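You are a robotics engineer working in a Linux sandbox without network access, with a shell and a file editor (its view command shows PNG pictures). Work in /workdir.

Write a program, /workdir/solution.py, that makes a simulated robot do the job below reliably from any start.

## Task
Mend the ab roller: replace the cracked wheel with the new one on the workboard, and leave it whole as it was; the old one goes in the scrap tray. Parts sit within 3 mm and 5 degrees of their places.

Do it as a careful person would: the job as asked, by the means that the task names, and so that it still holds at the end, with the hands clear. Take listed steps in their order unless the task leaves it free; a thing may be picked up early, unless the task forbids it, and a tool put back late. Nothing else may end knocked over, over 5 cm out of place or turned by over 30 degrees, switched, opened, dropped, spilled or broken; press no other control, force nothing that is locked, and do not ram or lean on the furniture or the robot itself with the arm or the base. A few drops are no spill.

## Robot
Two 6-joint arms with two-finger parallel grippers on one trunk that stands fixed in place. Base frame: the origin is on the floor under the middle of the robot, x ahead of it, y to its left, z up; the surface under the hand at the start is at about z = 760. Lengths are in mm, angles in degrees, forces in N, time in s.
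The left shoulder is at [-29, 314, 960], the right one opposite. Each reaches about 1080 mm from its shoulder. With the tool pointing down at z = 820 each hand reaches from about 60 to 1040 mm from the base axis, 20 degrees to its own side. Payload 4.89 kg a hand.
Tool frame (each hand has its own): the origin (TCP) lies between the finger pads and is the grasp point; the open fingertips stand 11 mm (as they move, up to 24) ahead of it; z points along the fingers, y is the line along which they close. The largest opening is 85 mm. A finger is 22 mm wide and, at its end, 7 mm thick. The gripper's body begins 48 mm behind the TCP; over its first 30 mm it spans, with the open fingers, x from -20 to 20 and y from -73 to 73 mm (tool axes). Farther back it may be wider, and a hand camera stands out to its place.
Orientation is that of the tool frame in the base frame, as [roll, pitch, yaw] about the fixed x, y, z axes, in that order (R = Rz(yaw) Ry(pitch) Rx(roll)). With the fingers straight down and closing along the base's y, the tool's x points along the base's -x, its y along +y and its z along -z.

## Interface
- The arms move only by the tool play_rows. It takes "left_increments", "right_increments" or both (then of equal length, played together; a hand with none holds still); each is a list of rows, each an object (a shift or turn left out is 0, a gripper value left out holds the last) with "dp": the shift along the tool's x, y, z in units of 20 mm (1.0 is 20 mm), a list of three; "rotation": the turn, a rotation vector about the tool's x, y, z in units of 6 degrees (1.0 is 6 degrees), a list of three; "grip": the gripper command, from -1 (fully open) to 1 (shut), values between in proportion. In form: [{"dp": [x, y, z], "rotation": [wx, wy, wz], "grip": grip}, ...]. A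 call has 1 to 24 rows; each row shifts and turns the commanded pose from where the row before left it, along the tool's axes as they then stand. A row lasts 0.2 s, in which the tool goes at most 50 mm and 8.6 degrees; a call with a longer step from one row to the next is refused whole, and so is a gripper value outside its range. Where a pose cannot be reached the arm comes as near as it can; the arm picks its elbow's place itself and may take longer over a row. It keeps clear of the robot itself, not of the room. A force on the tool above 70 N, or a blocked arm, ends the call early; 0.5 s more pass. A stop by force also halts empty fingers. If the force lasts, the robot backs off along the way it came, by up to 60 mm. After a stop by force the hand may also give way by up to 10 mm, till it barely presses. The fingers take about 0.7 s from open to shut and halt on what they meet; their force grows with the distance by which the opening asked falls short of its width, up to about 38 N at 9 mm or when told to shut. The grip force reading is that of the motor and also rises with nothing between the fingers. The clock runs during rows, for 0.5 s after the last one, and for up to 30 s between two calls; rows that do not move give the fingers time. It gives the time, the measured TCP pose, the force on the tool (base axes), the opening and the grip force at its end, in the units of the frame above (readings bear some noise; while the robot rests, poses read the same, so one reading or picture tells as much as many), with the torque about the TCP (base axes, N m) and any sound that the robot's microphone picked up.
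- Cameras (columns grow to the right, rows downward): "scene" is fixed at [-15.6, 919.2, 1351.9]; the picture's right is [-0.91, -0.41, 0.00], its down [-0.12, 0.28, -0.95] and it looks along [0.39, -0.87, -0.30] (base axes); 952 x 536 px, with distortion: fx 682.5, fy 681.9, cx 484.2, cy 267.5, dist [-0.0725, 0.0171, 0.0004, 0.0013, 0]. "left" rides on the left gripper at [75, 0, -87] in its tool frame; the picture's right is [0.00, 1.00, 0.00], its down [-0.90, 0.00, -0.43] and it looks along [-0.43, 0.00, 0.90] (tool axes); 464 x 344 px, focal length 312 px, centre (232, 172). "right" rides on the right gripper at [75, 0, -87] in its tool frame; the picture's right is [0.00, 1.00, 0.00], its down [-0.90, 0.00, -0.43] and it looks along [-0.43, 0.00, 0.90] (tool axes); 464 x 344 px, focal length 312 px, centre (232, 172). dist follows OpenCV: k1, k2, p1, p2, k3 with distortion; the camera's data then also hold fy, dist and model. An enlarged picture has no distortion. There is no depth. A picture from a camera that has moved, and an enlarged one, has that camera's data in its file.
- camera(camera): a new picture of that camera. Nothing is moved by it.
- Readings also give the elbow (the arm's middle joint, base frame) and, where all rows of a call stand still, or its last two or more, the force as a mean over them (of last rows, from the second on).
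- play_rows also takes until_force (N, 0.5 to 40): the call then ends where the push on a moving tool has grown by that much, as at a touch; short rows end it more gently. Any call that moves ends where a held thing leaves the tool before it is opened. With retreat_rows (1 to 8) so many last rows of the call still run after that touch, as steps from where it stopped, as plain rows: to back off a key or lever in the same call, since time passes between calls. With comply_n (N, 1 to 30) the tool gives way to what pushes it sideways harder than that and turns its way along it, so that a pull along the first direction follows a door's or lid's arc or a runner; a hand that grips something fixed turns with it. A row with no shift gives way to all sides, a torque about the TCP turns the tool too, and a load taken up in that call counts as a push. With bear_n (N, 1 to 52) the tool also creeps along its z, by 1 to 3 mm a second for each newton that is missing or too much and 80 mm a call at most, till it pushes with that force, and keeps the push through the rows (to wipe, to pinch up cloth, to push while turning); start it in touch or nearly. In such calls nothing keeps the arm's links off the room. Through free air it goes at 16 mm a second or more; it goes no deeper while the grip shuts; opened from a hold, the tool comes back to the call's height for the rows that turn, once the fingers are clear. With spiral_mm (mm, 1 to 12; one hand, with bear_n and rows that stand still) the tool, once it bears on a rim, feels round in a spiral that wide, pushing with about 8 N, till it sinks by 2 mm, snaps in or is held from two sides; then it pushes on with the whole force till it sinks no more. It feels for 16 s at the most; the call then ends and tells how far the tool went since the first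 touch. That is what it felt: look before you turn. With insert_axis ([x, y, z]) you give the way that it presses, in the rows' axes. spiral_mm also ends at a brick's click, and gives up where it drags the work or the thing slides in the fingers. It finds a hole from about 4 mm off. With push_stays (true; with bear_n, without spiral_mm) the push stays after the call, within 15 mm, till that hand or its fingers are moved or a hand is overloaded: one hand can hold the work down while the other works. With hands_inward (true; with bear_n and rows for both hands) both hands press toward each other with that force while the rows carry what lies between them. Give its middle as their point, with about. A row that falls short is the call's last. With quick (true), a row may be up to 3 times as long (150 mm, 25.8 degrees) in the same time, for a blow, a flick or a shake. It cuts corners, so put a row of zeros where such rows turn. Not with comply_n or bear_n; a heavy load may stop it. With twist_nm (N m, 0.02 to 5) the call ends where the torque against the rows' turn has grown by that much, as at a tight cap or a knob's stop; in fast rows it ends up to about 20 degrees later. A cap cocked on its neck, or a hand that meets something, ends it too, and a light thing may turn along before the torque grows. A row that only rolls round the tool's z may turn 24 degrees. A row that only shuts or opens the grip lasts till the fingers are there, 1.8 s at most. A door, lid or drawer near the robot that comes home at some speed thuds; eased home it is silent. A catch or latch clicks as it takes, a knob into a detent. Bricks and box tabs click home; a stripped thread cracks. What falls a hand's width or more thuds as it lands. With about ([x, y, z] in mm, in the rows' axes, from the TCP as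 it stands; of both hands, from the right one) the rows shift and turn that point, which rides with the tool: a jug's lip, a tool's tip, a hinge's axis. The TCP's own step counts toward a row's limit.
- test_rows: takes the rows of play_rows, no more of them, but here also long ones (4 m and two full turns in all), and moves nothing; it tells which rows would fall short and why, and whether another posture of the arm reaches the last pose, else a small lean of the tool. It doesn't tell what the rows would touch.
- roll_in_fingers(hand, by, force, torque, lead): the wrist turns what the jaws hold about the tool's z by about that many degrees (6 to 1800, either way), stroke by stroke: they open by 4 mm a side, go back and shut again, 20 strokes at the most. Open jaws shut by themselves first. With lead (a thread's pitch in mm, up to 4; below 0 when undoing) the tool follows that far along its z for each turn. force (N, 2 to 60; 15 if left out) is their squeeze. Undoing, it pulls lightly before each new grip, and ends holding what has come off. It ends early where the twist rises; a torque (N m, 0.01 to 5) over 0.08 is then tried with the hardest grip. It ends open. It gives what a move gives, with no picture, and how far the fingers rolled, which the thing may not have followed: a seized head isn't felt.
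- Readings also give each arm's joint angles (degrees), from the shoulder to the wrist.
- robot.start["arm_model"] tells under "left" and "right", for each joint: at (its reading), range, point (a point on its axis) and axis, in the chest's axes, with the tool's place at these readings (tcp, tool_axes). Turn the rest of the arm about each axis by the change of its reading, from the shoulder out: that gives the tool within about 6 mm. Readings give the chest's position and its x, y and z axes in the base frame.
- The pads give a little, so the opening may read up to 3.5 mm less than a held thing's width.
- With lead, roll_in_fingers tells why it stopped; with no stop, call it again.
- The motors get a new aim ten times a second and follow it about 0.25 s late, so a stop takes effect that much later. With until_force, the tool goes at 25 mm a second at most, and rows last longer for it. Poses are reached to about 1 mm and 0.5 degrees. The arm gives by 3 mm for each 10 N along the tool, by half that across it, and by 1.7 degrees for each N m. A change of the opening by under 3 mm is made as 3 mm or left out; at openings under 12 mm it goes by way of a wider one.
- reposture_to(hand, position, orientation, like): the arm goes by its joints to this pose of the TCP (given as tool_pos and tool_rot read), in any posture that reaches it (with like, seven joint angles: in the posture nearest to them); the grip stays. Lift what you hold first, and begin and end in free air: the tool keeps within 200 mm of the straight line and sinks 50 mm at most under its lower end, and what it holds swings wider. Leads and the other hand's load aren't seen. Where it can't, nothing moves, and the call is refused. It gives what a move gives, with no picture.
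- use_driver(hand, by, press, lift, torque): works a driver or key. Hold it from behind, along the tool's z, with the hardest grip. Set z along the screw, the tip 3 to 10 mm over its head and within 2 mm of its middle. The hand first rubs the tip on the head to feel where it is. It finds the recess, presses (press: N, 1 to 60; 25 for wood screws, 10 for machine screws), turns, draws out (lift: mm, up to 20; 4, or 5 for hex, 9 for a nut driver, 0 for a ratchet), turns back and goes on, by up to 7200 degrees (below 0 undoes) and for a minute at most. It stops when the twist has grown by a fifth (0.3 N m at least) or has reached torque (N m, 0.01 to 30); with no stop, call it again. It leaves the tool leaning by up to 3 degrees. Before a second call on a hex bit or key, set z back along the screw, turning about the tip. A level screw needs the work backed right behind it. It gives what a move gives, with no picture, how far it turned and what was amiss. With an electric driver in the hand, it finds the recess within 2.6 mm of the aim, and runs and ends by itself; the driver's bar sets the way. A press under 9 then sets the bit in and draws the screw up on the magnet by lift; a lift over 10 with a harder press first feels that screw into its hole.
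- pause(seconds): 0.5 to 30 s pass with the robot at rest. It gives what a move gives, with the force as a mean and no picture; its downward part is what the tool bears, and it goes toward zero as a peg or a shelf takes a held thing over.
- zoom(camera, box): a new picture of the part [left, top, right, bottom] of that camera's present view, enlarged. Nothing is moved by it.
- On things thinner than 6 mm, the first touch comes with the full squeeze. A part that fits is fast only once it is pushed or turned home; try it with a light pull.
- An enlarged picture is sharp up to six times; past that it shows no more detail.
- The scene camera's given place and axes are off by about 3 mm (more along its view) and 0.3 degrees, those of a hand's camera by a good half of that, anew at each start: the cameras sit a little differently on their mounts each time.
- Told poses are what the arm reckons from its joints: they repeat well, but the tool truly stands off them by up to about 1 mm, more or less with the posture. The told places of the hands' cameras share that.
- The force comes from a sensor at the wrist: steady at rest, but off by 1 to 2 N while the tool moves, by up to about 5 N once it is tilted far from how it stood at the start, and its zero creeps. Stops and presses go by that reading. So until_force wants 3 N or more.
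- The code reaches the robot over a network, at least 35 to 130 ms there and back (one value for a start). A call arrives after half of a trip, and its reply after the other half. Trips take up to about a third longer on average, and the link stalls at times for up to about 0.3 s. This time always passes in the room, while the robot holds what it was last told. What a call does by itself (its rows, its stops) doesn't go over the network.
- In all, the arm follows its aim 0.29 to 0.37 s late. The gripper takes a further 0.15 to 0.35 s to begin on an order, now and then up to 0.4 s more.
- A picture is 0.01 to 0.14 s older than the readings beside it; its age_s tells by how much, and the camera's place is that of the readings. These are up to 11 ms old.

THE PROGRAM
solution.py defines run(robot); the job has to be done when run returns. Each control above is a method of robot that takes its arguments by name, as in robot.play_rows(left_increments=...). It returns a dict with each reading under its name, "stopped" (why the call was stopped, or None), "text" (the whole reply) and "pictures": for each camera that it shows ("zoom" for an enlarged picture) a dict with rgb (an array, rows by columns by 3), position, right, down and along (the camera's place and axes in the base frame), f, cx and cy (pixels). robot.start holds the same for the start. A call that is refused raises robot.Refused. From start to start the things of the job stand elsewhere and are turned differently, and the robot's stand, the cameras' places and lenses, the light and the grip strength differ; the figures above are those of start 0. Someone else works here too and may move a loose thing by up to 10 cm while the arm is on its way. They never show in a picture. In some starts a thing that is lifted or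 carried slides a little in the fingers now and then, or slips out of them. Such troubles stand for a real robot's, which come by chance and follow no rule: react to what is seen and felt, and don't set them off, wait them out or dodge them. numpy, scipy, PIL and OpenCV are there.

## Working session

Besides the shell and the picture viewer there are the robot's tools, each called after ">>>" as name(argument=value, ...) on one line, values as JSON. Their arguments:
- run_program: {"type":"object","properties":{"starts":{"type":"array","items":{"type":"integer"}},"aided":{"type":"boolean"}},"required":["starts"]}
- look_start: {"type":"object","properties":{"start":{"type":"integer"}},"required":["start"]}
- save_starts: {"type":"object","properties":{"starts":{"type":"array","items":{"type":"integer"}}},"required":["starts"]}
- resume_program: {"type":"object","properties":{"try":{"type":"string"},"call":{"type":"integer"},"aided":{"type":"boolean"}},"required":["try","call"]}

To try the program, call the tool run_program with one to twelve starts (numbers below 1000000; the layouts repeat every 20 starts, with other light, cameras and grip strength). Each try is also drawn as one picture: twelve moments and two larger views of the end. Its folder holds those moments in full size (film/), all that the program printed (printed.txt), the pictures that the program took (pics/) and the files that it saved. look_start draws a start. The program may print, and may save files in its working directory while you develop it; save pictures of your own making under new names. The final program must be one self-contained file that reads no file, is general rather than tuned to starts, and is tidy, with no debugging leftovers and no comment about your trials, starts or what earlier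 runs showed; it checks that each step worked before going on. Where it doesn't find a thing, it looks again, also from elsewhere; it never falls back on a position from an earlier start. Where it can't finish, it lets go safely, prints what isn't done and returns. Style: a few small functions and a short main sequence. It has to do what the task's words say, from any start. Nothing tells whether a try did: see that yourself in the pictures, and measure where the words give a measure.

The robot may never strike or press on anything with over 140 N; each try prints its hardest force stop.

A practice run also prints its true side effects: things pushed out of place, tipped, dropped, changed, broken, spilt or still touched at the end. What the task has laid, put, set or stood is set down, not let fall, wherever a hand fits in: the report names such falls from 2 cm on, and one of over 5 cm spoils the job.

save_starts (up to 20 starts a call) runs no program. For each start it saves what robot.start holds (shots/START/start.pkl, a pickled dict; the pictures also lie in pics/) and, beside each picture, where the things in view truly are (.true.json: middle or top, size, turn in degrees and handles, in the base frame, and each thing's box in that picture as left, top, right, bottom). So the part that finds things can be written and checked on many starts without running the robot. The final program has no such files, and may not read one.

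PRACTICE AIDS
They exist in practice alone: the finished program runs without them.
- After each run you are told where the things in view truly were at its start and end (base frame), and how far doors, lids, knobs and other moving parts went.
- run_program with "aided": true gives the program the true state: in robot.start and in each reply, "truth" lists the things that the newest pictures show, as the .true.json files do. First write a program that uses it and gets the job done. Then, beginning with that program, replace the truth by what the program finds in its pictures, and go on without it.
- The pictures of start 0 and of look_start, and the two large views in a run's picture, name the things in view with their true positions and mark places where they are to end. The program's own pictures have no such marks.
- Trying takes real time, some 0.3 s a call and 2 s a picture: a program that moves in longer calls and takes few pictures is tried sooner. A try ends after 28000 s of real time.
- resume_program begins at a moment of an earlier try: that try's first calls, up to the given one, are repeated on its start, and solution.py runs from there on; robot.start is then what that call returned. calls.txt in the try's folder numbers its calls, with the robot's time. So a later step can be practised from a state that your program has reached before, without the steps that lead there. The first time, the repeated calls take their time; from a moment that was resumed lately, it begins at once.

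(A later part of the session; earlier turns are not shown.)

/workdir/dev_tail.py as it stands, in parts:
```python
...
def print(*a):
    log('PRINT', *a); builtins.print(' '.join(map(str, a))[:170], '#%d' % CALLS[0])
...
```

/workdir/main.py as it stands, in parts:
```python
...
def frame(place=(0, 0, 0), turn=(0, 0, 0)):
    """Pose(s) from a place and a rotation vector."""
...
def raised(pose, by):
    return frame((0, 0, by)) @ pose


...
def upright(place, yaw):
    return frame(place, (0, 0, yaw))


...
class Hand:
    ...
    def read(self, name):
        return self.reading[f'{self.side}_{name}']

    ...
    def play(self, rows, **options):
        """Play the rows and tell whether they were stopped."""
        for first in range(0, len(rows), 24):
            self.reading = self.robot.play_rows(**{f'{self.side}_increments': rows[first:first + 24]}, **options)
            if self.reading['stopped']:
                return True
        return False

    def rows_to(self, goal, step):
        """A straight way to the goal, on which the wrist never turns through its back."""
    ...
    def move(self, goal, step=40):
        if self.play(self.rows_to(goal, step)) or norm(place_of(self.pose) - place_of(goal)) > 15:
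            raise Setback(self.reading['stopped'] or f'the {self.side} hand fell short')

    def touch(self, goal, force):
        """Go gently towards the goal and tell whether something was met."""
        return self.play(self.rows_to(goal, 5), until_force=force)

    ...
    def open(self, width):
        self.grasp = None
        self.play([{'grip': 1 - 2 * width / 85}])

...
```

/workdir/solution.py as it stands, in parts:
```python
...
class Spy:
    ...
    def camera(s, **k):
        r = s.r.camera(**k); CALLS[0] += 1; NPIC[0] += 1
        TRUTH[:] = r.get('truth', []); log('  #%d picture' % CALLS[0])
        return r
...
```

View /tmp/m1.png

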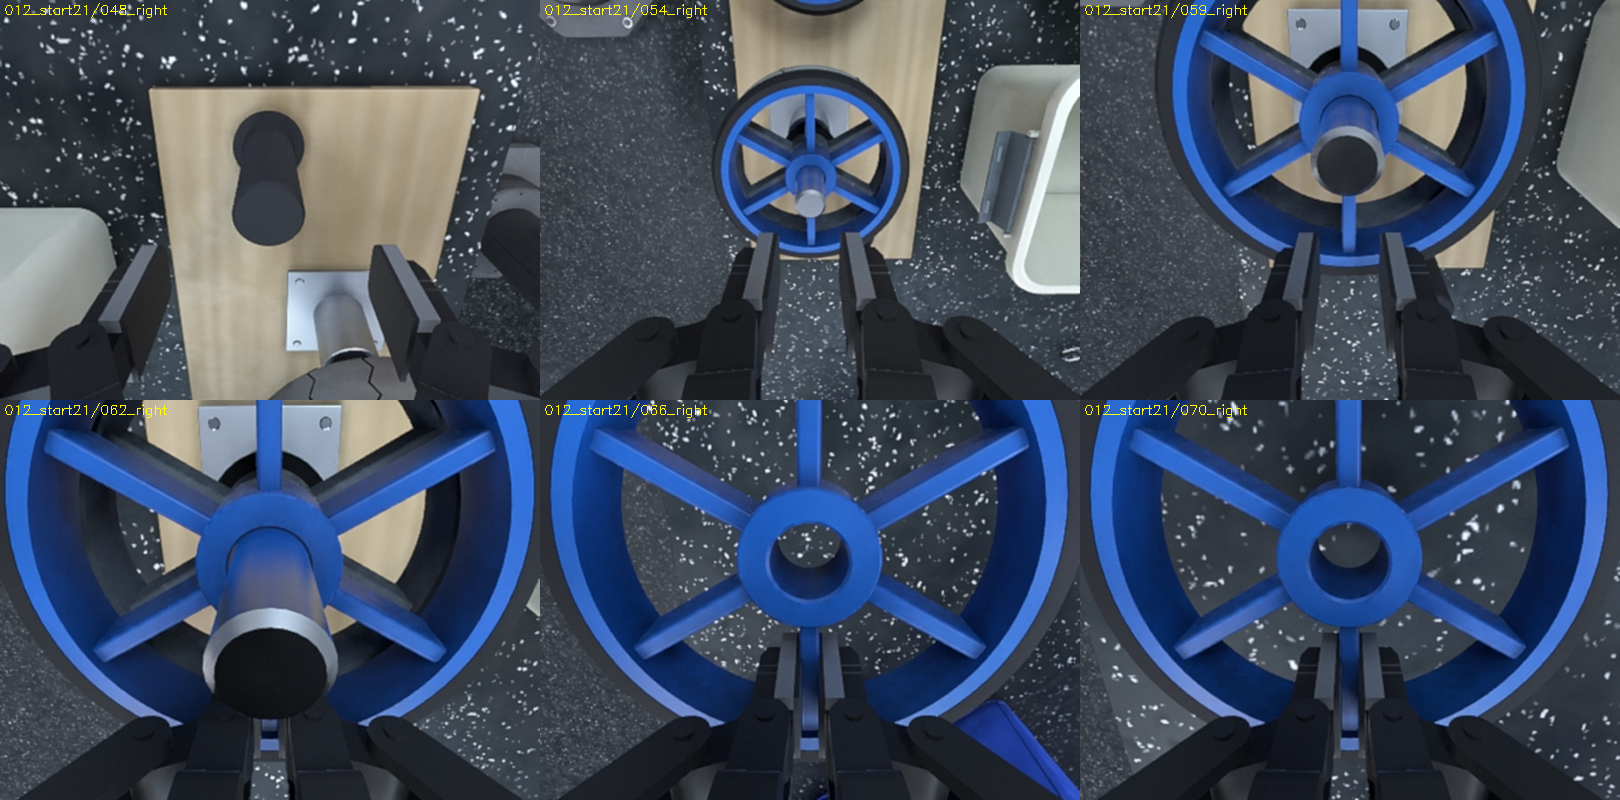

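View /workdir/runs/012_start21/film.png

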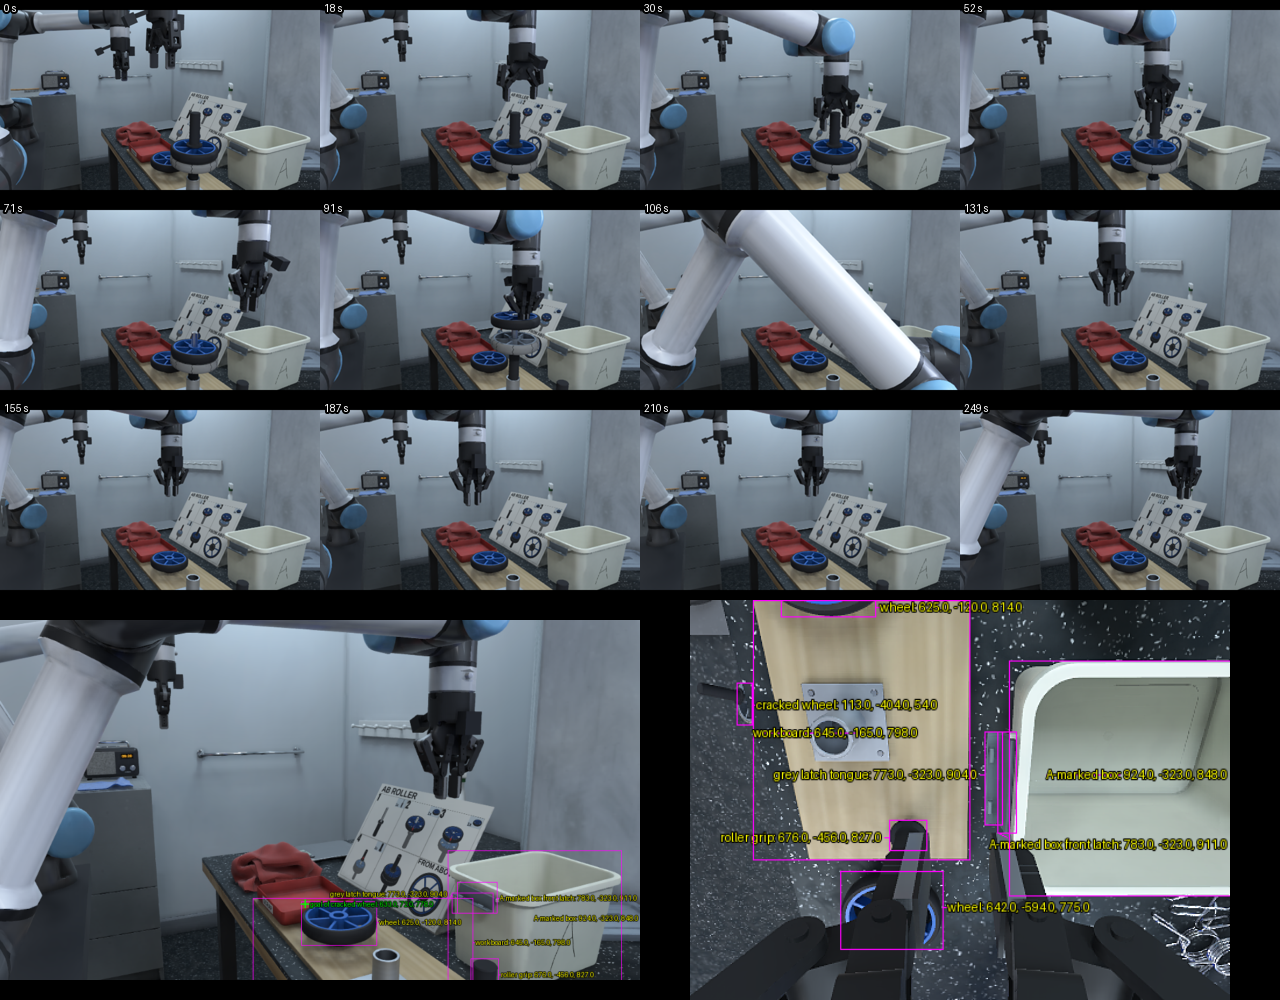

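```bash
cd /workdir && python3 -c "
import cv2,numpy as np
a=[cv2.imread('runs/012_start21/film/%s.png'%n) for n in ('04_71s','05_91s')]
print(a[0].shape)
h,w=a[0].shape[:2]
c=[cv2.resize(i[int(h*.4):,int(w*.45):int(w*.8)],None,fx=3,fy=3,interpolation=cv2.INTER_CUBIC) for i in a]
cv2.imwrite('/tmp/m1.png',np.hstack(c))"; grep -h -A1 "^put good wheel\|^put cracked wheel" runs/01[0-2]_start*/log.txt | grep "#" | cut -c1-150
```

```text
(400, 640, 3)
  #53 r n7   -> t89 [614.6, -250.8, 1043.2] [179.8, -0.1, 89.8] F[-1.1, 0.1, -1.5] w6.0 
  #80 r n9   -> t133 [614.6, -249.1, 1041.7] [-179.8, 0.2, 89.8] F[-1.0, 0.2, -1.5] w6.0 
  #139 r n17   -> t224 [640.2, -535.7, 1042.2] [-180.0, 0.1, 89.8] F[-1.2, 0.1, -1.2] w6.0 
  #48 r n7   -> t87 [616.9, -297.6, 1045.7] [-179.7, -0.3, 89.1] F[-0.4, 0.2, -1.6] w6.0 
  #75 r n9   -> t132 [615.2, -296.5, 1046.3] [-179.7, -0.1, 89.1] F[0.0, 0.4, -1.7] w6.0 
  #131 r n17   -> t218 [635.7, -587.5, 1046.9] [179.8, 0.0, 90.1] F[0.9, 0.2, -2.1] w6.0 
  #54 r n7   -> t101 [465.0, -196.0, 1043.1] [179.8, 0.3, 89.9] F[0.6, -0.2, -2.2] w5.9 
  #80 r n9   -> t142 [463.1, -194.7, 1041.2] [-179.8, -0.1, 89.5] F[0.0, -0.3, -2.0] w5.9 
  #136 r n17   -> t225 [486.6, -488.0, 1042.2] [179.8, -0.2, 90.0] F[-0.1, -0.2, -1.9] w5.9 
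  #51 r n7   -> t92 [467.6, -196.6, 1045.5] [-179.8, 0.0, 90.9] F[0.5, -0.1, -1.9] w6.1 
  #78 r n9   -> t137 [465.0, -195.0, 1045.7] [-179.7, -0.2, 91.8] F[0.8, -0.1, -2.0] w6.1 
  #136 r n17   -> t235 [473.9, -486.2, 1046.5] [-180.0, 0.1, 89.8] F[-0.1, -0.5, -2.9] w6.1 
  #46 r n7   -> t84 [564.1, -297.1, 1042.3] [-179.9, 0.1, 89.5] F[0.3, 0.3, -1.8] w6.0 
  #71 r n9   -> t125 [565.3, -297.3, 1042.7] [-180.0, 0.0, 90.0] F[-0.1, 0.0, -1.8] w6.0 
  #124 r n17   -> t209 [588.6, -588.7, 905.8] [179.8, 0.2, 89.9] F[0.0, 0.4, -0.5] w0.0 stopped in row 8 (right hand): the held thing left the tool; t
  #142 r n17   -> t240 [583.3, -605.3, 1043.2] [-180.0, -0.1, 87.9] F[-0.1, 0.1, -1.7] w6.0 
  #58 r n7   -> t118 [466.2, -397.0, 1043.7] [179.8, 0.0, 90.3] F[-0.3, 0.0, -1.8] w5.9 
  #85 r n9   -> t164 [464.3, -397.8, 1044.0] [-180.0, 0.2, 90.0] F[0.1, 0.5, -1.7] w5.9 
  #141 r n17   -> t253 [461.4, -685.9, 1045.2] [-179.8, -0.1, 89.6] F[-0.2, -0.1, -1.6] w5.9 
  #50 r n7   -> t91 [615.3, -348.3, 1043.9] [-179.9, -0.1, 90.0] F[-0.2, 0.5, -1.6] w5.9 
  #55 r n7   -> t95 [566.0, -247.5, 1043.1] [179.9, -0.4, 89.3] F[-0.1, -0.2, -1.7] w6.0 
  #104 r n9   -> t172 [565.0, -246.5, 1043.8] [-179.9, -0.3, 89.2] F[0.2, 0.1, -1.7] w6.0 
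  #161 r n17   -> t257 [536.8, -528.9, 1044.2] [179.7, -0.2, 90.2] F[0.0, -0.4, -2.1] w6.0 
  #49 r n7   -> t85 [464.7, -250.9, 1040.9] [-180.0, 0.0, 89.6] F[-0.1, 1.0, -1.8] w6.0 
  #75 r n9   -> t126 [464.0, -247.9, 1041.8] [-180.0, 0.1, 91.0] F[0.4, 0.4, -2.0] w6.0 
  #130 r n17   -> t214 [485.8, -536.9, 1042.0] [-179.7, 0.0, 89.6] F[0.0, 0.6, -1.7] w6.0 
  #50 r n7   -> t90 [564.0, -347.0, 1041.7] [-179.8, 0.3, 89.9] F[-0.4, -0.1, -2.1] w6.0 
  #77 r n9   -> t134 [566.0, -347.4, 1042.6] [179.8, 0.3, 89.8] F[-0.1, 0.2, -1.4] w6.0 
  #133 r n17   -> t223 [588.8, -636.7, 1041.0] [180.0, -0.2, 89.7] F[0.2, 0.4, -1.7] w6.0 
  #153 r n17   -> t255 [582.2, -594.6, 1037.2] [-179.5, -6.1, 89.3] F[-0.3, 0.4, -2.2] w6.0 
  #50 r n7   -> t88 [563.8, -348.5, 1043.8] [-180.0, 0.1, 89.7] F[0.6, 0.4, -2.5] w6.0 
  #75 r n9   -> t129 [565.3, -347.9, 1022.1] [-179.7, 0.0, 90.7] F[0.2, 0.7, -1.1] w0.0 stopped in row 8 (right hand): the held thing left the tool; t
  #90 r n9   -> t155 [563.5, -348.0, 1042.6] [-179.9, -0.3, 91.8] F[0.2, 0.8, -2.0] w6.0 
  #146 r n17   -> t243 [589.8, -637.4, 1043.1] [-179.9, 0.2, 90.0] F[0.5, 0.2, -2.0] w6.0 
  #49 r n7   -> t96 [466.5, -297.5, 1047.7] [179.8, 0.1, 90.1] F[0.5, 0.0, -1.3] w5.9 
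  #75 r n9   -> t141 [464.0, -297.2, 1047.0] [180.0, 0.1, 89.3] F[0.3, 0.3, -1.3] w5.9 
  #131 r n17   -> t233 [489.6, -587.2, 1046.7] [-179.9, -0.1, 90.2] F[0.1, 0.4, -1.2] w5.9 
  #48 r n7   -> t88 [466.1, -348.5, 1045.8] [-179.8, 0.1, 90.1] F[-0.1, -0.4, -1.5] w6.0 
  #73 r n9   -> t131 [465.5, -347.8, 1045.5] [-179.9, -0.3, 89.6] F[0.0, 0.1, -1.2] w6.0 
  #128 r n17   -> t219 [486.0, -637.0, 1045.6] [179.9, 0.4, 90.4] F[-0.2, 0.0, -1.6] w6.0 
  #49 r n7   -> t94 [515.0, -398.4, 1044.6] [180.0, -0.4, 90.0] F[-0.2, 0.2, -2.2] w5.9 
  #74 r n9   -> t138 [514.5, -399.4, 1044.4] [-180.0, 0.2, 90.3] F[0.2, -0.1, -1.6] w5.9 
  #130 r n17   -> t230 [539.3, -684.1, 1043.4] [-179.9, -0.2, 90.5] F[0.1, -0.1, -1.8] w5.9 
  #56 r n7   -> t97 [564.1, -197.9, 1043.5] [-179.8, 0.4, 89.4] F[0.4, 0.2, -1.4] w6.0 
  #82 r n9   -> t141 [565.1, -196.1, 1043.1] [-179.9, 0.2, 89.9] F[-0.1, 0.1, -1.5] w6.0 
  #141 r n17   -> t224 [590.5, -488.3, 862.0] [179.8, 0.0, 90.0] F[-0.1, -0.1, 0.3] w0.0 stopped in row 5 (right hand): the held thing left the tool; 
  #159 r n17   -> t258 [590.6, -491.8, 1043.8] [179.7, 0.3, 90.0] F[0.2, 0.1, -1.1] w6.0 
  #49 r n7   -> t88 [664.9, -298.7, 1008.5] [-179.7, 0.0, 90.7] F[0.1, -0.1, -0.2] w0.0 stopped in row 5 (right hand): the held thing left the tool; t
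  #63 r n7   -> t108 [665.2, -299.3, 1043.1] [180.0, -0.3, 91.1] F[0.1, 0.0, -1.9] w6.0 
  #87 r n9   -> t150 [665.0, -299.9, 1042.0] [179.8, 0.0, 90.0] F[0.1, -0.3, -2.0] w6.0 
  #142 r n17   -> t238 [690.3, -585.5, 1042.1] [-179.8, 0.1, 90.4] F[0.3, 0.1, -1.6] w6.0 
  #47 r n7   -> t83 [562.4, -297.7, 1048.0] [-179.9, 0.2, 89.7] F[-0.3, -0.1, -0.2] w0.0 stopped in row 7 (right hand): the held thing left the tool; 
  #60 r n7   -> t102 [559.3, -297.6, 1048.2] [-179.8, 0.4, 83.9] F[-0.5, -0.1, -1.4] w6.0 
  #85 r n9   -> t144 [565.0, -295.9, 1047.8] [-180.0, -0.3, 90.6] F[-0.4, 0.5, -1.6] w6.0 
  #143 r n17   -> t239 [589.0, -587.4, 1046.2] [179.7, 0.0, 90.1] F[0.1, 0.3, -1.5] w6.0 
```

View /tmp/m1.png

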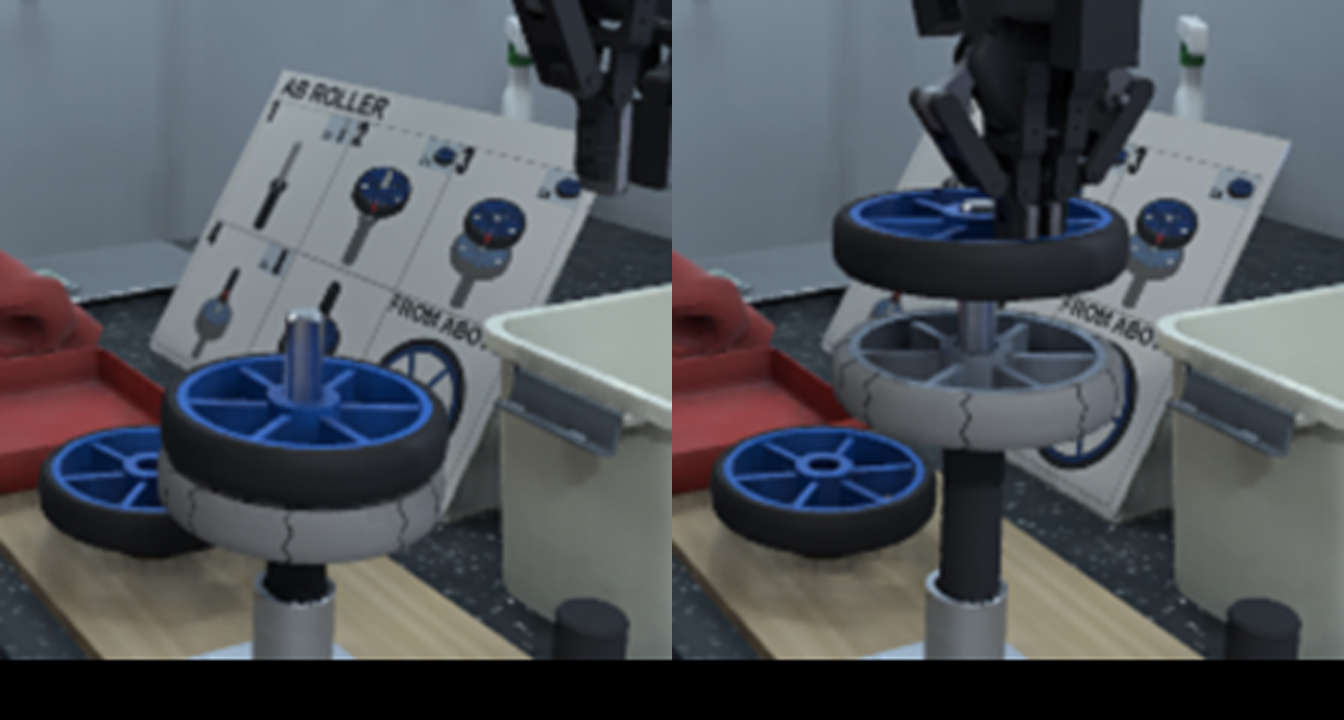

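```bash
cd /workdir && cat > exp1.py <<'EOF'

def run(robot):
    h = Hand(robot, 'right')
    def show(tag):
        print(tag, h.read('tool_pos'), h.read('tool_rot'), h.read('ft_force'), h.read('moment'), h.read('gripper_width'), h.read('gripper_force'), (h.reading['stopped'] or '')[:60], [l for l in h.reading['text'].split('\n') if 'heard' in l])
    print([k for k in robot.start])
    h.play([{}]*3); show('rest')
    start = h.pose
    for z in (28.6, 57, 86, 100):
        h.play(h.rows_to(raised(start, z), 15)); show('up')
        h.play([{}]*3); show('  still')
        robot.camera(camera='right')
EOF
cat main.py exp1.py > solution.py; sed -n 1,5p runs/012_start21/calls.txt
```

```text
1 1.2 s play_rows
2 4.2 s play_rows
3 5.1 s play_rows
4 8.3 s play_rows
5 8.4 s camera
```

>>> resume_program(try="012_start21", call=49, aided=true)

```text
start 21: the program ran to its end; ended at 100 s after 13 calls; force stops 0; side effects: ab wheel is still touched; picture: runs/013_start21/film.png
truly, at the start (base frame, mm): wheel middle [625.0, -120.0, 814.0], turned -76.0 degrees; wheel middle [615.0, -305.0, 929.0], turned -90.0 degrees; roller grip middle [615.0, -305.0, 998.0], turned -90.0 degrees; cracked wheel middle [615.0, -305.0, 899.0], turned -90.0 degrees; scrap top [633.0, 72.0, 778.0], turned -90.0 degrees; roller axle middle [615.0, -305.0, 883.0], turned -90.0 degrees; scrap tray middle [633.0, 72.0, 791.0], turned -90.0 degrees; grey latch tongue middle [773.0, -323.0, 904.0], turned to 0.0 degrees (shut 0.0, open 20.0); A-marked box front latch middle [783.0, -323.0, 911.0], turned to 165.0 degrees (shut 0.0, open 165.0); workboard middle [645.0, -165.0, 798.0], turned -90.0 degrees
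truly, at the end (base frame, mm): wheel middle [625.0, -120.0, 814.0], turned -76.0 degrees; wheel middle [616.0, -305.0, 1028.0], turned -90.0 degrees; roller grip middle [676.0, -456.0, 827.0], turned -90.0 degrees; cracked wheel middle [615.0, -306.0, 899.0], turned -90.0 degrees; scrap top [633.0, 72.0, 778.0], turned -90.0 degrees; roller axle middle [615.0, -305.0, 883.0], turned -89.0 degrees; grey latch tongue middle [773.0, -323.0, 904.0], turned to 0.0 degrees (shut 0.0, open 20.0); A-marked box front latch middle [783.0, -323.0, 911.0], turned to 165.0 degrees (shut 0.0, open 165.0); workboard middle [645.0, -165.0, 798.0], turned -90.0 degrees; A-marked box middle [924.0, -323.0, 848.0], turned 0.0 degrees
truly, parts that move: grey latch tongue turns from 0 (shut) to 20 (open) degrees: 0 at the start, 0 to 0 on the way, 0 at the end; A-marked box front latch turns from 0 (shut) to 165 (open) degrees: 165 at the start, 165 to 165 on the way, 165 at the end
['stopped', 'text', 't', 'left_tool_pos', 'left_tool_rot', 'left_ft_force', 'left_moment', 'left_gripper_width', 'left_gripper_force', 'left_joint angles', 'left_elbow', 'right_tool_pos', 'right_tool_rot', 'right_ft_force', 'right_moment', 'right_gripper_width', 'right_gripper_force', 'right_joint angles', 'right_elbow', 'chest position', 'chest axes', 'taken', 'truth', 'pictures', 'arm_model']
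rest [615.3, -348.4, 943.0] [-179.9, -0.2, 90.0] [-0.1, -0.3, -0.1] [0.03, -0.08, 0.0] 5.9 30.8  []
up [615.3, -348.5, 971.4] [-179.8, -0.1, 90.0] [0.2, 0.1, -1.8] [-0.07, 0.0, -0.02] 5.9 31.1  []
  still [615.3, -348.5, 971.5] [-179.9, -0.1, 90.0] [0.3, 0.1, -1.6] [-0.07, 0.0, -0.03] 5.9 30.8  []
up [615.1, -347.9, 999.8] [-179.8, -0.1, 90.1] [-0.1, -0.2, -2.2] [-0.04, 0.0, -0.03] 5.9 31.0  []
  still [615.2, -348.0, 999.8] [-179.8, -0.1, 90.0] [-0.3, -0.2, -2.1] [-0.04, -0.05, -0.03] 5.9 31.3  []
up [614.8, -348.8, 1029.0] [-179.8, -0.1, 90.0] [-0.3, -0.6, -2.0] [0.02, -0.04, -0.01] 5.9 30.6  []
  still [614.8, -348.8, 1029.0] [-179.8, -0.1, 90.1] [-0.4, -0.2, -2.0] [-0.03, -0.05, -0.02] 5.9 30.6  []
up [616.0, -348.6, 1043.4] [179.9, -0.5, 90.0] [0.1, 0.0, -2.3] [-0.07, 0.02, -0.01] 5.9 31.1  []
  still [616.0, -348.4, 1043.2] [180.0, -0.5, 90.0] [0.1, -0.2, -2.2] [-0.03, 0.02, -0.02] 5.9 30.7  []
```

```bash
cd /workdir && cat > exp1.py <<'EOF'

def run(robot):
    h = Hand(robot, 'right')
    def show(tag):
        print(tag, h.read('tool_pos'), h.read('tool_rot'), h.read('ft_force'), h.read('moment'), h.read('gripper_width'), h.read('gripper_force'), (h.reading['stopped'] or '')[:60], [l for l in h.reading['text'].split('\n') if 'heard' in l])
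    start = h.pose
    h.play(h.rows_to(raised(start, 100.3), 15)); show('up')
    r = robot.camera(camera='right')
    print([(t['name'], t.get('centre'), t.get('tilt')) for t in r['truth'] if 'wheel' in t['name'] or 'axle' in t['name']])
    h.play([{}]*3); show('  still')
EOF
cat main.py exp1.py > solution.py
```

```text
(no output)
```

>>> resume_program(try="012_start21", call=49, aided=true)

```text
start 21: the program ran to its end; ended at 92 s after 3 calls; force stops 0; side effects: ab wheel is still touched; picture: runs/014_start21/film.png
truly, at the start (base frame, mm): wheel middle [625.0, -120.0, 814.0], turned -76.0 degrees; wheel middle [615.0, -305.0, 929.0], turned -90.0 degrees; roller grip middle [615.0, -305.0, 998.0], turned -90.0 degrees; cracked wheel middle [615.0, -305.0, 899.0], turned -90.0 degrees; scrap top [633.0, 72.0, 778.0], turned -90.0 degrees; roller axle middle [615.0, -305.0, 883.0], turned -90.0 degrees; scrap tray middle [633.0, 72.0, 791.0], turned -90.0 degrees; grey latch tongue middle [773.0, -323.0, 904.0], turned to 0.0 degrees (shut 0.0, open 20.0); A-marked box front latch middle [783.0, -323.0, 911.0], turned to 165.0 degrees (shut 0.0, open 165.0); workboard middle [645.0, -165.0, 798.0], turned -90.0 degrees
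truly, at the end (base frame, mm): wheel middle [625.0, -120.0, 814.0], turned -76.0 degrees; wheel middle [615.0, -305.0, 1029.0], turned -90.0 degrees; roller grip middle [676.0, -456.0, 827.0], turned -90.0 degrees; cracked wheel middle [616.0, -305.0, 899.0], turned -90.0 degrees; scrap top [633.0, 72.0, 778.0], turned -90.0 degrees; roller axle middle [616.0, -305.0, 884.0], turned -90.0 degrees; grey latch tongue middle [773.0, -323.0, 904.0], turned to 0.0 degrees (shut 0.0, open 20.0); A-marked box front latch middle [783.0, -323.0, 911.0], turned to 165.0 degrees (shut 0.0, open 165.0); workboard middle [645.0, -165.0, 798.0], turned -90.0 degrees; A-marked box middle [924.0, -323.0, 848.0], turned 0.0 degrees
truly, parts that move: grey latch tongue turns from 0 (shut) to 20 (open) degrees: 0 at the start, 0 to 0 on the way, 0 at the end; A-marked box front latch turns from 0 (shut) to 165 (open) degrees: 165 at the start, 165 to 165 on the way, 165 at the end
up [615.3, -348.0, 1042.8] [-179.8, -0.1, 90.0] [-0.4, -0.2, -1.6] [-0.04, -0.05, -0.02] 5.9 31.4  []
[('wheel', [625.0, -120.0, 814.0], 0), ('wheel', [615.0, -305.0, 1029.0], 0), ('cracked wheel', [616.0, -305.0, 899.0], 0), ('roller axle', [616.0, -305.0, 884.0], 0)]
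  still [615.3, -347.9, 1042.7] [-179.8, -0.1, 90.0] [-0.4, -0.4, -2.1] [-0.01, -0.05, -0.02] 5.9 31.0  []
```

```bash
cd /workdir && cat > exp1.py <<'EOF'

def run(robot):
    h = Hand(robot, 'right')
    def show(tag, pic=False):
        extra = ''
        if pic:
            r = robot.camera(camera='right')
            extra = [(t['name'][:7], t.get('centre')[2], t.get('tilt')) for t in r['truth'] if ('wheel' in t['name'] or 'axle' in t['name']) and t['centre'][1] < -200]
        print(tag, h.read('tool_pos')[2], h.read('ft_force'), (h.reading['stopped'] or '')[:18], extra)
    start = h.pose
    wheel = upright((614.9, -306.1, 928.5), -90)
    for turn, shift in (((0, 2.5, 0), (0, 0, 0)), ((0, -2.5, 0), (0, 0, 0)), ((0, 4, 0), (0, 0, 0)), ((0, -4, 0), (0, 0, 0)), ((4, 0, 0), (0, 0, 0)), ((0, 0, 0), (5, 0, 0))):
        print('---', turn, shift)
        h.move(raised(start, 6))
        bent = raised(wheel, 6) @ frame(shift, turn) @ inv(wheel) @ start
        h.move(bent)
        for z in (25, 50):
            h.play(h.rows_to(raised(bent, z), 12) + [{}] * 3); show('up', True)
        h.touch(raised(bent, -8), 8); show('down', True)
        h.open(22); h.move(start); h.open(0)
EOF
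cat main.py exp1.py > solution.py
```

```text
(no output)
```

>>> resume_program(try="012_start21", call=49, aided=true)

```text
start 21: the program ran to its end; ended at 170 s after 66 calls; force stops 0; side effects: ab wheel is still touched; picture: runs/015_start21/film.png
truly, at the start (base frame, mm): wheel middle [625.0, -120.0, 814.0], turned -76.0 degrees; wheel middle [615.0, -305.0, 929.0], turned -90.0 degrees; roller grip middle [615.0, -305.0, 998.0], turned -90.0 degrees; cracked wheel middle [615.0, -305.0, 899.0], turned -90.0 degrees; scrap top [633.0, 72.0, 778.0], turned -90.0 degrees; roller axle middle [615.0, -305.0, 883.0], turned -90.0 degrees; scrap tray middle [633.0, 72.0, 791.0], turned -90.0 degrees; grey latch tongue middle [773.0, -323.0, 904.0], turned to 0.0 degrees (shut 0.0, open 20.0); A-marked box front latch middle [783.0, -323.0, 911.0], turned to 165.0 degrees (shut 0.0, open 165.0); workboard middle [645.0, -165.0, 798.0], turned -90.0 degrees
truly, at the end (base frame, mm): wheel middle [625.0, -121.0, 814.0], turned -76.0 degrees; wheel middle [615.0, -306.0, 929.0], turned -90.0 degrees; roller grip middle [675.0, -458.0, 827.0], turned -90.0 degrees; cracked wheel middle [614.0, -306.0, 899.0], turned -84.0 degrees; scrap top [633.0, 71.0, 778.0], turned -90.0 degrees; roller axle middle [615.0, -306.0, 884.0], turned -84.0 degrees; grey latch tongue middle [773.0, -323.0, 904.0], turned to 0.0 degrees (shut 0.0, open 20.0); A-marked box front latch middle [783.0, -323.0, 911.0], turned to 165.0 degrees (shut 0.0, open 165.0); workboard middle [645.0, -166.0, 798.0], turned -90.0 degrees; A-marked box middle [924.0, -323.0, 848.0], turned 0.0 degrees
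truly, parts that move: grey latch tongue turns from 0 (shut) to 20 (open) degrees: 0 at the start, 0 to 0 on the way, 0 at the end; A-marked box front latch turns from 0 (shut) to 165 (open) degrees: 165 at the start, 165 to 165 on the way, 165 at the end
--- (0, 2.5, 0) (0, 0, 0)
up 971.5 [-0.3, -0.4, -2.6]  [('wheel', 959.0, 2), ('cracked', 899.0, 0), ('roller ', 884.0, 0)]
up 997.4 [-0.4, 0.4, -1.0]  [('wheel', 985.0, 2), ('cracked', 899.0, 0), ('roller ', 884.0, 0)]
down 942.3 [-0.1, 0.0, 3.9]  [('wheel', 930.0, 2), ('cracked', 899.0, 1), ('roller ', 884.0, 1)]
--- (0, -2.5, 0) (0, 0, 0)
up 975.7 [-0.8, -0.5, -1.6]  [('wheel', 962.0, 2), ('cracked', 899.0, 0), ('roller ', 884.0, 0)]
up 1000.9 [-0.6, -0.6, -2.6]  [('wheel', 987.0, 2), ('cracked', 899.0, 0), ('roller ', 884.0, 0)]
down 943.3 [-0.3, -0.7, -0.8]  [('wheel', 930.0, 2), ('cracked', 899.0, 1), ('roller ', 884.0, 1)]
--- (0, 4, 0) (0, 0, 0)
up 971.1 [-0.1, -2.1, -3.6]  [('wheel', 959.0, 2), ('cracked', 923.0, 0), ('roller ', 907.0, 0)]
up 997.0 [0.1, -0.2, -0.7]  [('wheel', 984.0, 2), ('cracked', 899.0, 0), ('roller ', 884.0, 0)]
down 943.0 [0.0, 0.6, 1.2] stopped in row 12  [('wheel', 929.0, 1), ('cracked', 899.0, 0), ('roller ', 884.0, 0)]
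--- (0, -4, 0) (0, 0, 0)
up 976.6 [-0.1, 4.4, -7.1]  [('wheel', 960.0, 3), ('cracked', 924.0, 1), ('roller ', 908.0, 1)]
up 1001.8 [-0.8, 3.5, -7.7]  [('wheel', 986.0, 3), ('cracked', 949.0, 1), ('roller ', 933.0, 1)]
down 950.0 [-0.5, 1.6, -6.4] stopped in row 12  [('wheel', 935.0, 2), ('cracked', 901.0, 0), ('roller ', 886.0, 0)]
--- (4, 0, 0) (0, 0, 0)
up 974.5 [-2.8, 0.5, -6.9]  [('wheel', 959.0, 2), ('cracked', 925.0, 0), ('roller ', 909.0, 0)]
up 999.9 [-3.2, 0.8, -6.1]  [('wheel', 985.0, 2), ('cracked', 950.0, 0), ('roller ', 934.0, 0)]
down 949.2 [-1.9, 0.7, -5.1] stopped in row 12  [('wheel', 934.0, 2), ('cracked', 899.0, 0), ('roller ', 884.0, 0)]
--- (0, 0, 0) (5, 0, 0)
up 971.9 [0.0, 4.5, -7.5]  [('wheel', 957.0, 0), ('cracked', 919.0, 2), ('roller ', 904.0, 2)]
up 999.4 [-0.9, 3.2, -6.8]  [('wheel', 984.0, 1), ('cracked', 946.0, 1), ('roller ', 930.0, 1)]
down 948.8 [-1.3, 4.0, -3.3] stopped in row 12  [('wheel', 934.0, 0), ('cracked', 903.0, 2), ('roller ', 887.0, 2)]
```

```bash
cd /workdir && grep -n "tray" runs/012_start22/log.txt | cut -c1-200; sed -n '/#63 /,/#92 /p' runs/012_start22/log.txt | cut -c1-170; grep -h "search scrap" runs/01[0-2]*/log.txt | cut -c1-150
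```

```text
17:    search scrap tray [627.2  73.4 827.6] y-89.7 t2.6 s1.38 err [ 44.2 -98.6  49.6] truth y-90.0 tNone 7.3s
98:    search scrap tray None   1.9s
101:    search scrap tray None   1.5s
105:    search scrap tray None   3.0s
107:PRINT Setback with the cracked wheel: the scrap tray is not to be seen
113:    search scrap tray None   1.7s
116:    search scrap tray None   1.1s
120:    search scrap tray None   1.6s
122:PRINT Setback with the cracked wheel: the scrap tray is not to be seen
127:    search scrap tray None   1.5s
130:    search scrap tray None   1.1s
134:    search scrap tray [585.8 170.7 771. ] y-90.0 t1.8 s1.10 err [ 2.8 -1.3 -7. ] truth y-90.0 tNone 2.9s
  #63 r n1 0.48235294117647054  -> t108 [535.3, -530.6, 788.6] [179.5, -1.0, 90.3] F[0.1, -0.3, 0.1] w22.1 
  #64 r n3   -> t109 [535.0, -530.6, 838.7] [179.5, -1.0, 90.3] F[0.0, -0.2, -0.1] w22.1 
  #65 r n1  {'until_force': 8} -> t110 [537.7, -531.4, 839.9] [-180.0, -0.2, 90.3] F[-0.4, 0.1, -0.2] w22.1 
  #66 picture
    refine [ 536.6 -489.   775.4] y-89.8 t0.5 s1.31 err [ 1.6 -0.   0.4] truth y-90.0 t0
  #67 r n7   -> t112 [536.3, -531.3, 1105.3] [-180.0, -0.2, 90.3] F[0.0, -0.3, 0.1] w22.1 
  #68 r n16   -> t116 [630.0, 98.3, 1103.6] [179.8, 0.0, 89.8] F[-0.3, 0.1, 0.0] w22.1 
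  #69 picture
    search scrap tray None   1.9s
  #70 r n4   -> t119 [627.2, -32.4, 1105.3] [-179.8, 0.1, 89.8] F[-0.2, 0.0, 0.1] w22.1 
  #71 picture
    search scrap tray None   1.5s
  #72 r n7   -> t123 [625.2, 190.7, 1104.6] [179.7, -0.1, 90.3] F[0.0, -0.4, 0.0] w22.1 
  #73 r n4   -> t124 [496.8, 98.2, 1105.2] [-180.0, -0.2, 89.8] F[0.1, -0.1, 0.2] w22.1 
  #74 picture
    search scrap tray None   3.0s
  #75 r n7   -> t128 [710.0, 98.3, 1104.0] [-180.0, -0.2, 89.8] F[-0.3, -0.2, -0.4] w22.1 
PRINT Setback with the cracked wheel: the scrap tray is not to be seen
let_go cracked wheel
  #76 r n1 0.48235294117647054  -> t129 [709.8, 98.4, 1104.3] [-180.0, -0.2, 89.8] F[-0.1, -0.2, -0.2] w22.1 
  #77 r n1   -> t130 [709.5, 98.2, 1105.3] [-180.0, -0.2, 89.8] F[-0.2, -0.1, -0.1] w22.1 
  #78 r n3   -> t131 [627.9, 97.7, 1104.8] [179.6, 0.2, 90.2] F[0.4, -0.3, -0.1] w22.1 
  #79 picture
    search scrap tray None   1.7s
  #80 r n4   -> t134 [627.1, -31.2, 1105.8] [180.0, -0.3, 90.2] F[0.2, 0.2, 0.1] w22.1 
  #81 picture
    search scrap tray None   1.1s
  #82 r n7   -> t137 [627.4, 185.9, 1103.8] [-179.9, 0.2, 89.6] F[0.1, -0.3, -0.2] w22.1 
  #83 r n4   -> t139 [497.3, 97.8, 1105.1] [179.9, -0.2, 90.1] F[0.5, -0.1, 0.1] w22.1 
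  #84 picture
    search scrap tray None   1.6s
  #85 r n7   -> t142 [710.0, 98.3, 1104.5] [179.9, -0.2, 90.1] F[-0.2, -0.7, 0.2] w22.1 
PRINT Setback with the cracked wheel: the scrap tray is not to be seen
let_go cracked wheel
  #86 r n1 0.48235294117647054  -> t143 [709.6, 98.3, 1104.5] [179.9, -0.1, 90.1] F[-0.4, -0.7, 0.0] w22.1 
  #87 r n3   -> t144 [627.3, 98.4, 1104.5] [179.9, 0.0, 90.1] F[0.3, -0.4, -0.2] w22.1 
  #88 picture
    search scrap tray None   1.5s
  #89 r n4   -> t147 [627.1, -32.1, 1105.9] [-180.0, -0.2, 90.1] F[0.2, -0.3, 0.1] w22.1 
  #90 picture
    search scrap tray None   1.1s
  #91 r n7   -> t151 [625.9, 190.4, 1103.0] [179.9, -0.1, 90.1] F[0.0, -0.6, -0.2] w22.1 
  #92 r n4   -> t152 [497.2, 98.3, 1105.5] [179.9, -0.2, 90.1] F[0.3, -0.1, -0.2] w22.1 
    search scrap tray [627.1 153.  794.5] y-89.4 t0.9 s1.86 err [ -5.9 -19.   16.5] truth y-90.0 tNone 2.8s
    search scrap tray [630.3 169.7 776.2] y-90.0 t2.4 s2.02 err [-2.7 -2.3 -1.8] truth y-90.0 tNone 1.6s
    search scrap tray [629.8 113.7 791.3] y-89.8 t0.9 s1.93 err [-3.2 -8.3 13.3] truth y-90.0 tNone 3.2s
    search scrap tray [633.9 124.9 782.3] y-89.9 t2.4 s2.02 err [0.9 2.9 4.3] truth y-90.0 tNone 2.0s
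    search scrap tray None   3.5s
    search scrap tray None   4.5s
    search scrap tray None   3.6s
    search scrap tray [481.5 217.6 779. ] y-89.6 t1.5 s1.79 err [-1.5 -4.4  1. ] truth y-90.0 tNone 2.9s
    search scrap tray [480.4 223.1 777.1] y-90.1 t2.7 s1.93 err [-2.6  1.1 -0.9] truth y-90.0 tNone 1.6s
    search scrap tray None   4.1s
    search scrap tray [493.2 174.3 785.7] y-88.0 t4.3 s1.46 err [ 10.2 -47.7   7.7] truth y-90.0 tNone 5.6s
    search scrap tray [482.7 225.6 780.2] y-90.0 t1.5 s1.45 err [-0.3  3.6  2.2] truth y-90.0 tNone 1.9s
    search scrap tray [580.1 107.8 788.6] y-89.6 t0.3 s2.02 err [ -2.9 -14.2  10.6] truth y-90.0 tNone 2.9s
    search scrap tray [580.6 122.8 777.4] y-90.0 t2.0 s1.83 err [-2.4  0.8 -0.6] truth y-90.0 tNone 1.7s
    search scrap tray None   13.5s
    search scrap tray None   11.2s
    search scrap tray None   3.6s
    search scrap tray None   3.4s
    search scrap tray [509.6 -13.8 824.5] y-89.7 t4.8 s1.36 err [ 26.6 -35.8  33.5] truth y-90.0 t0 3.7s
    search scrap tray [483.4  20.6 773.3] y-89.5 t5.6 s1.47 err [ 0.4 -1.4 -4.7] truth y-90.0 tNone 1.7s
    search scrap tray [624.4  53.7 798. ] y-89.9 t0.4 s1.92 err [ -8.6 -18.3  20. ] truth y-90.0 tNone 14.5s
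    search scrap tray [631.4  74.4 780. ] y-89.9 t2.7 s1.80 err [-1.6  2.4  2. ] truth y-90.0 tNone 1.2s
    search scrap tray [631.8  75.1 779.6] y-89.6 t4.1 s1.69 err [-1.2  3.1  1.6] truth y-90.0 tNone 1.5s
    search scrap tray [631.6  74.8 780. ] y-89.9 t4.0 s1.68 err [-1.4  2.8  2. ] truth y-90.0 tNone 1.2s
    search scrap tray [631.1  75.5 780.7] y-89.8 t3.5 s1.69 err [-1.9  3.5  2.7] truth y-90.0 tNone 2.3s
    search scrap tray [631.5  75.4 781.5] y-89.8 t4.8 s1.71 err [-1.5  3.4  3.5] truth y-90.0 tNone 1.7s
    search scrap tray [627.2  73.4 827.6] y-89.7 t2.6 s1.38 err [ 44.2 -98.6  49.6] truth y-90.0 tNone 7.3s
    search scrap tray None   1.9s
    search scrap tray None   1.5s
    search scrap tray None   3.0s
    search scrap tray None   1.7s
    search scrap tray None   1.1s
    search scrap tray None   1.6s
    search scrap tray None   1.5s
    search scrap tray None   1.1s
    search scrap tray [585.8 170.7 771. ] y-90.0 t1.8 s1.10 err [ 2.8 -1.3 -7. ] truth y-90.0 tNone 2.9s
    search scrap tray [484.5 165.5 782.6] y-90.2 t0.4 s2.01 err [ 1.5 -6.5  4.6] truth y-90.0 tNone 14.0s
    search scrap tray [480.1 172.9 778. ] y-90.1 t3.1 s1.85 err [-2.9  0.9  0. ] truth y-90.0 tNone 1.5s
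    search scrap tray [580.7  63.8 787.2] y-89.9 t1.2 s2.00 err [-2.3 -8.2  9.2] truth y-90.0 tNone 15.1s
    search scrap tray [582.6  73.5 776.4] y-90.2 t2.7 s1.82 err [-0.4  1.5 -1.6] truth y-90.0 tNone 3.2s
    search scrap tray [579.4  64.2 786. ] y-90.2 t1.2 s1.81 err [-3.6 -7.8  8. ] truth y-90.0 tNone 8.2s
    search scrap tray [580.5  72.5 778.3] y-90.2 t2.5 s1.71 err [-2.5  0.5  0.3] truth y-90.0 tNone 1.8s
    search scrap tray [580.4  72.6 778.1] y-90.0 t3.2 s1.91 err [-2.6  0.6  0.1] truth y-90.0 tNone 1.6s
    search scrap tray None   15.3s
    search scrap tray [479.3 118.4 786.6] y-89.4 t1.2 s2.07 err [-3.7 -3.6  8.6] truth y-90.0 tNone 17.5s
    search scrap tray [483.8 121.9 783.5] y-89.9 t1.9 s1.86 err [ 0.8 -0.1  5.5] truth y-90.0 tNone 2.5s
    search scrap tray [482.9  68.6 785.4] y-89.6 t1.7 s1.95 err [-0.1 -3.4  7.4] truth y-90.0 tNone 8.8s
    search scrap tray [482.3  70.9 781.2] y-90.4 t2.1 s1.86 err [-0.7 -1.1  3.2] truth y-90.0 tNone 1.5s
    search scrap tray [531.9  20.9 785.5] y-89.7 t1.8 s1.78 err [-1.1 -1.1  7.5] truth y-90.0 tNone 10.0s
    search scrap tray [531.4  20.8 779.7] y-90.2 t2.8 s1.71 err [-1.6 -1.2  1.7] truth y-90.0 tNone 2.6s
    search scrap tray [580.4 213.7 783.8] y-89.6 t1.6 s1.82 err [-2.6 -8.3  5.8] truth y-90.0 tNone 7.9s
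    search scrap tray [580.  223.  778.9] y-90.2 t3.8 s1.64 err [-3.   1.   0.9] truth y-90.0 tNone 2.2s
    search scrap tray [678.2 120.1 782.6] y-89.3 t0.9 s1.72 err [-4.8 -1.9  4.6] truth y-90.0 tNone 11.1s
    search scrap tray [682.3 119.3 778.6] y-90.0 t2.8 s1.70 err [-0.7 -2.7  0.6] truth y-90.0 tNone 1.9s
    search scrap tray [584.4  74.9 793. ] y-91.3 t6.0 s1.49 err [  1.4 -47.1  15. ] truth y-90.0 tNone 10.4s
    search scrap tray [580.3 123.5 783. ] y-90.3 t1.0 s1.44 err [-2.7  1.5  5. ] truth y-90.0 tNone 1.6s
```

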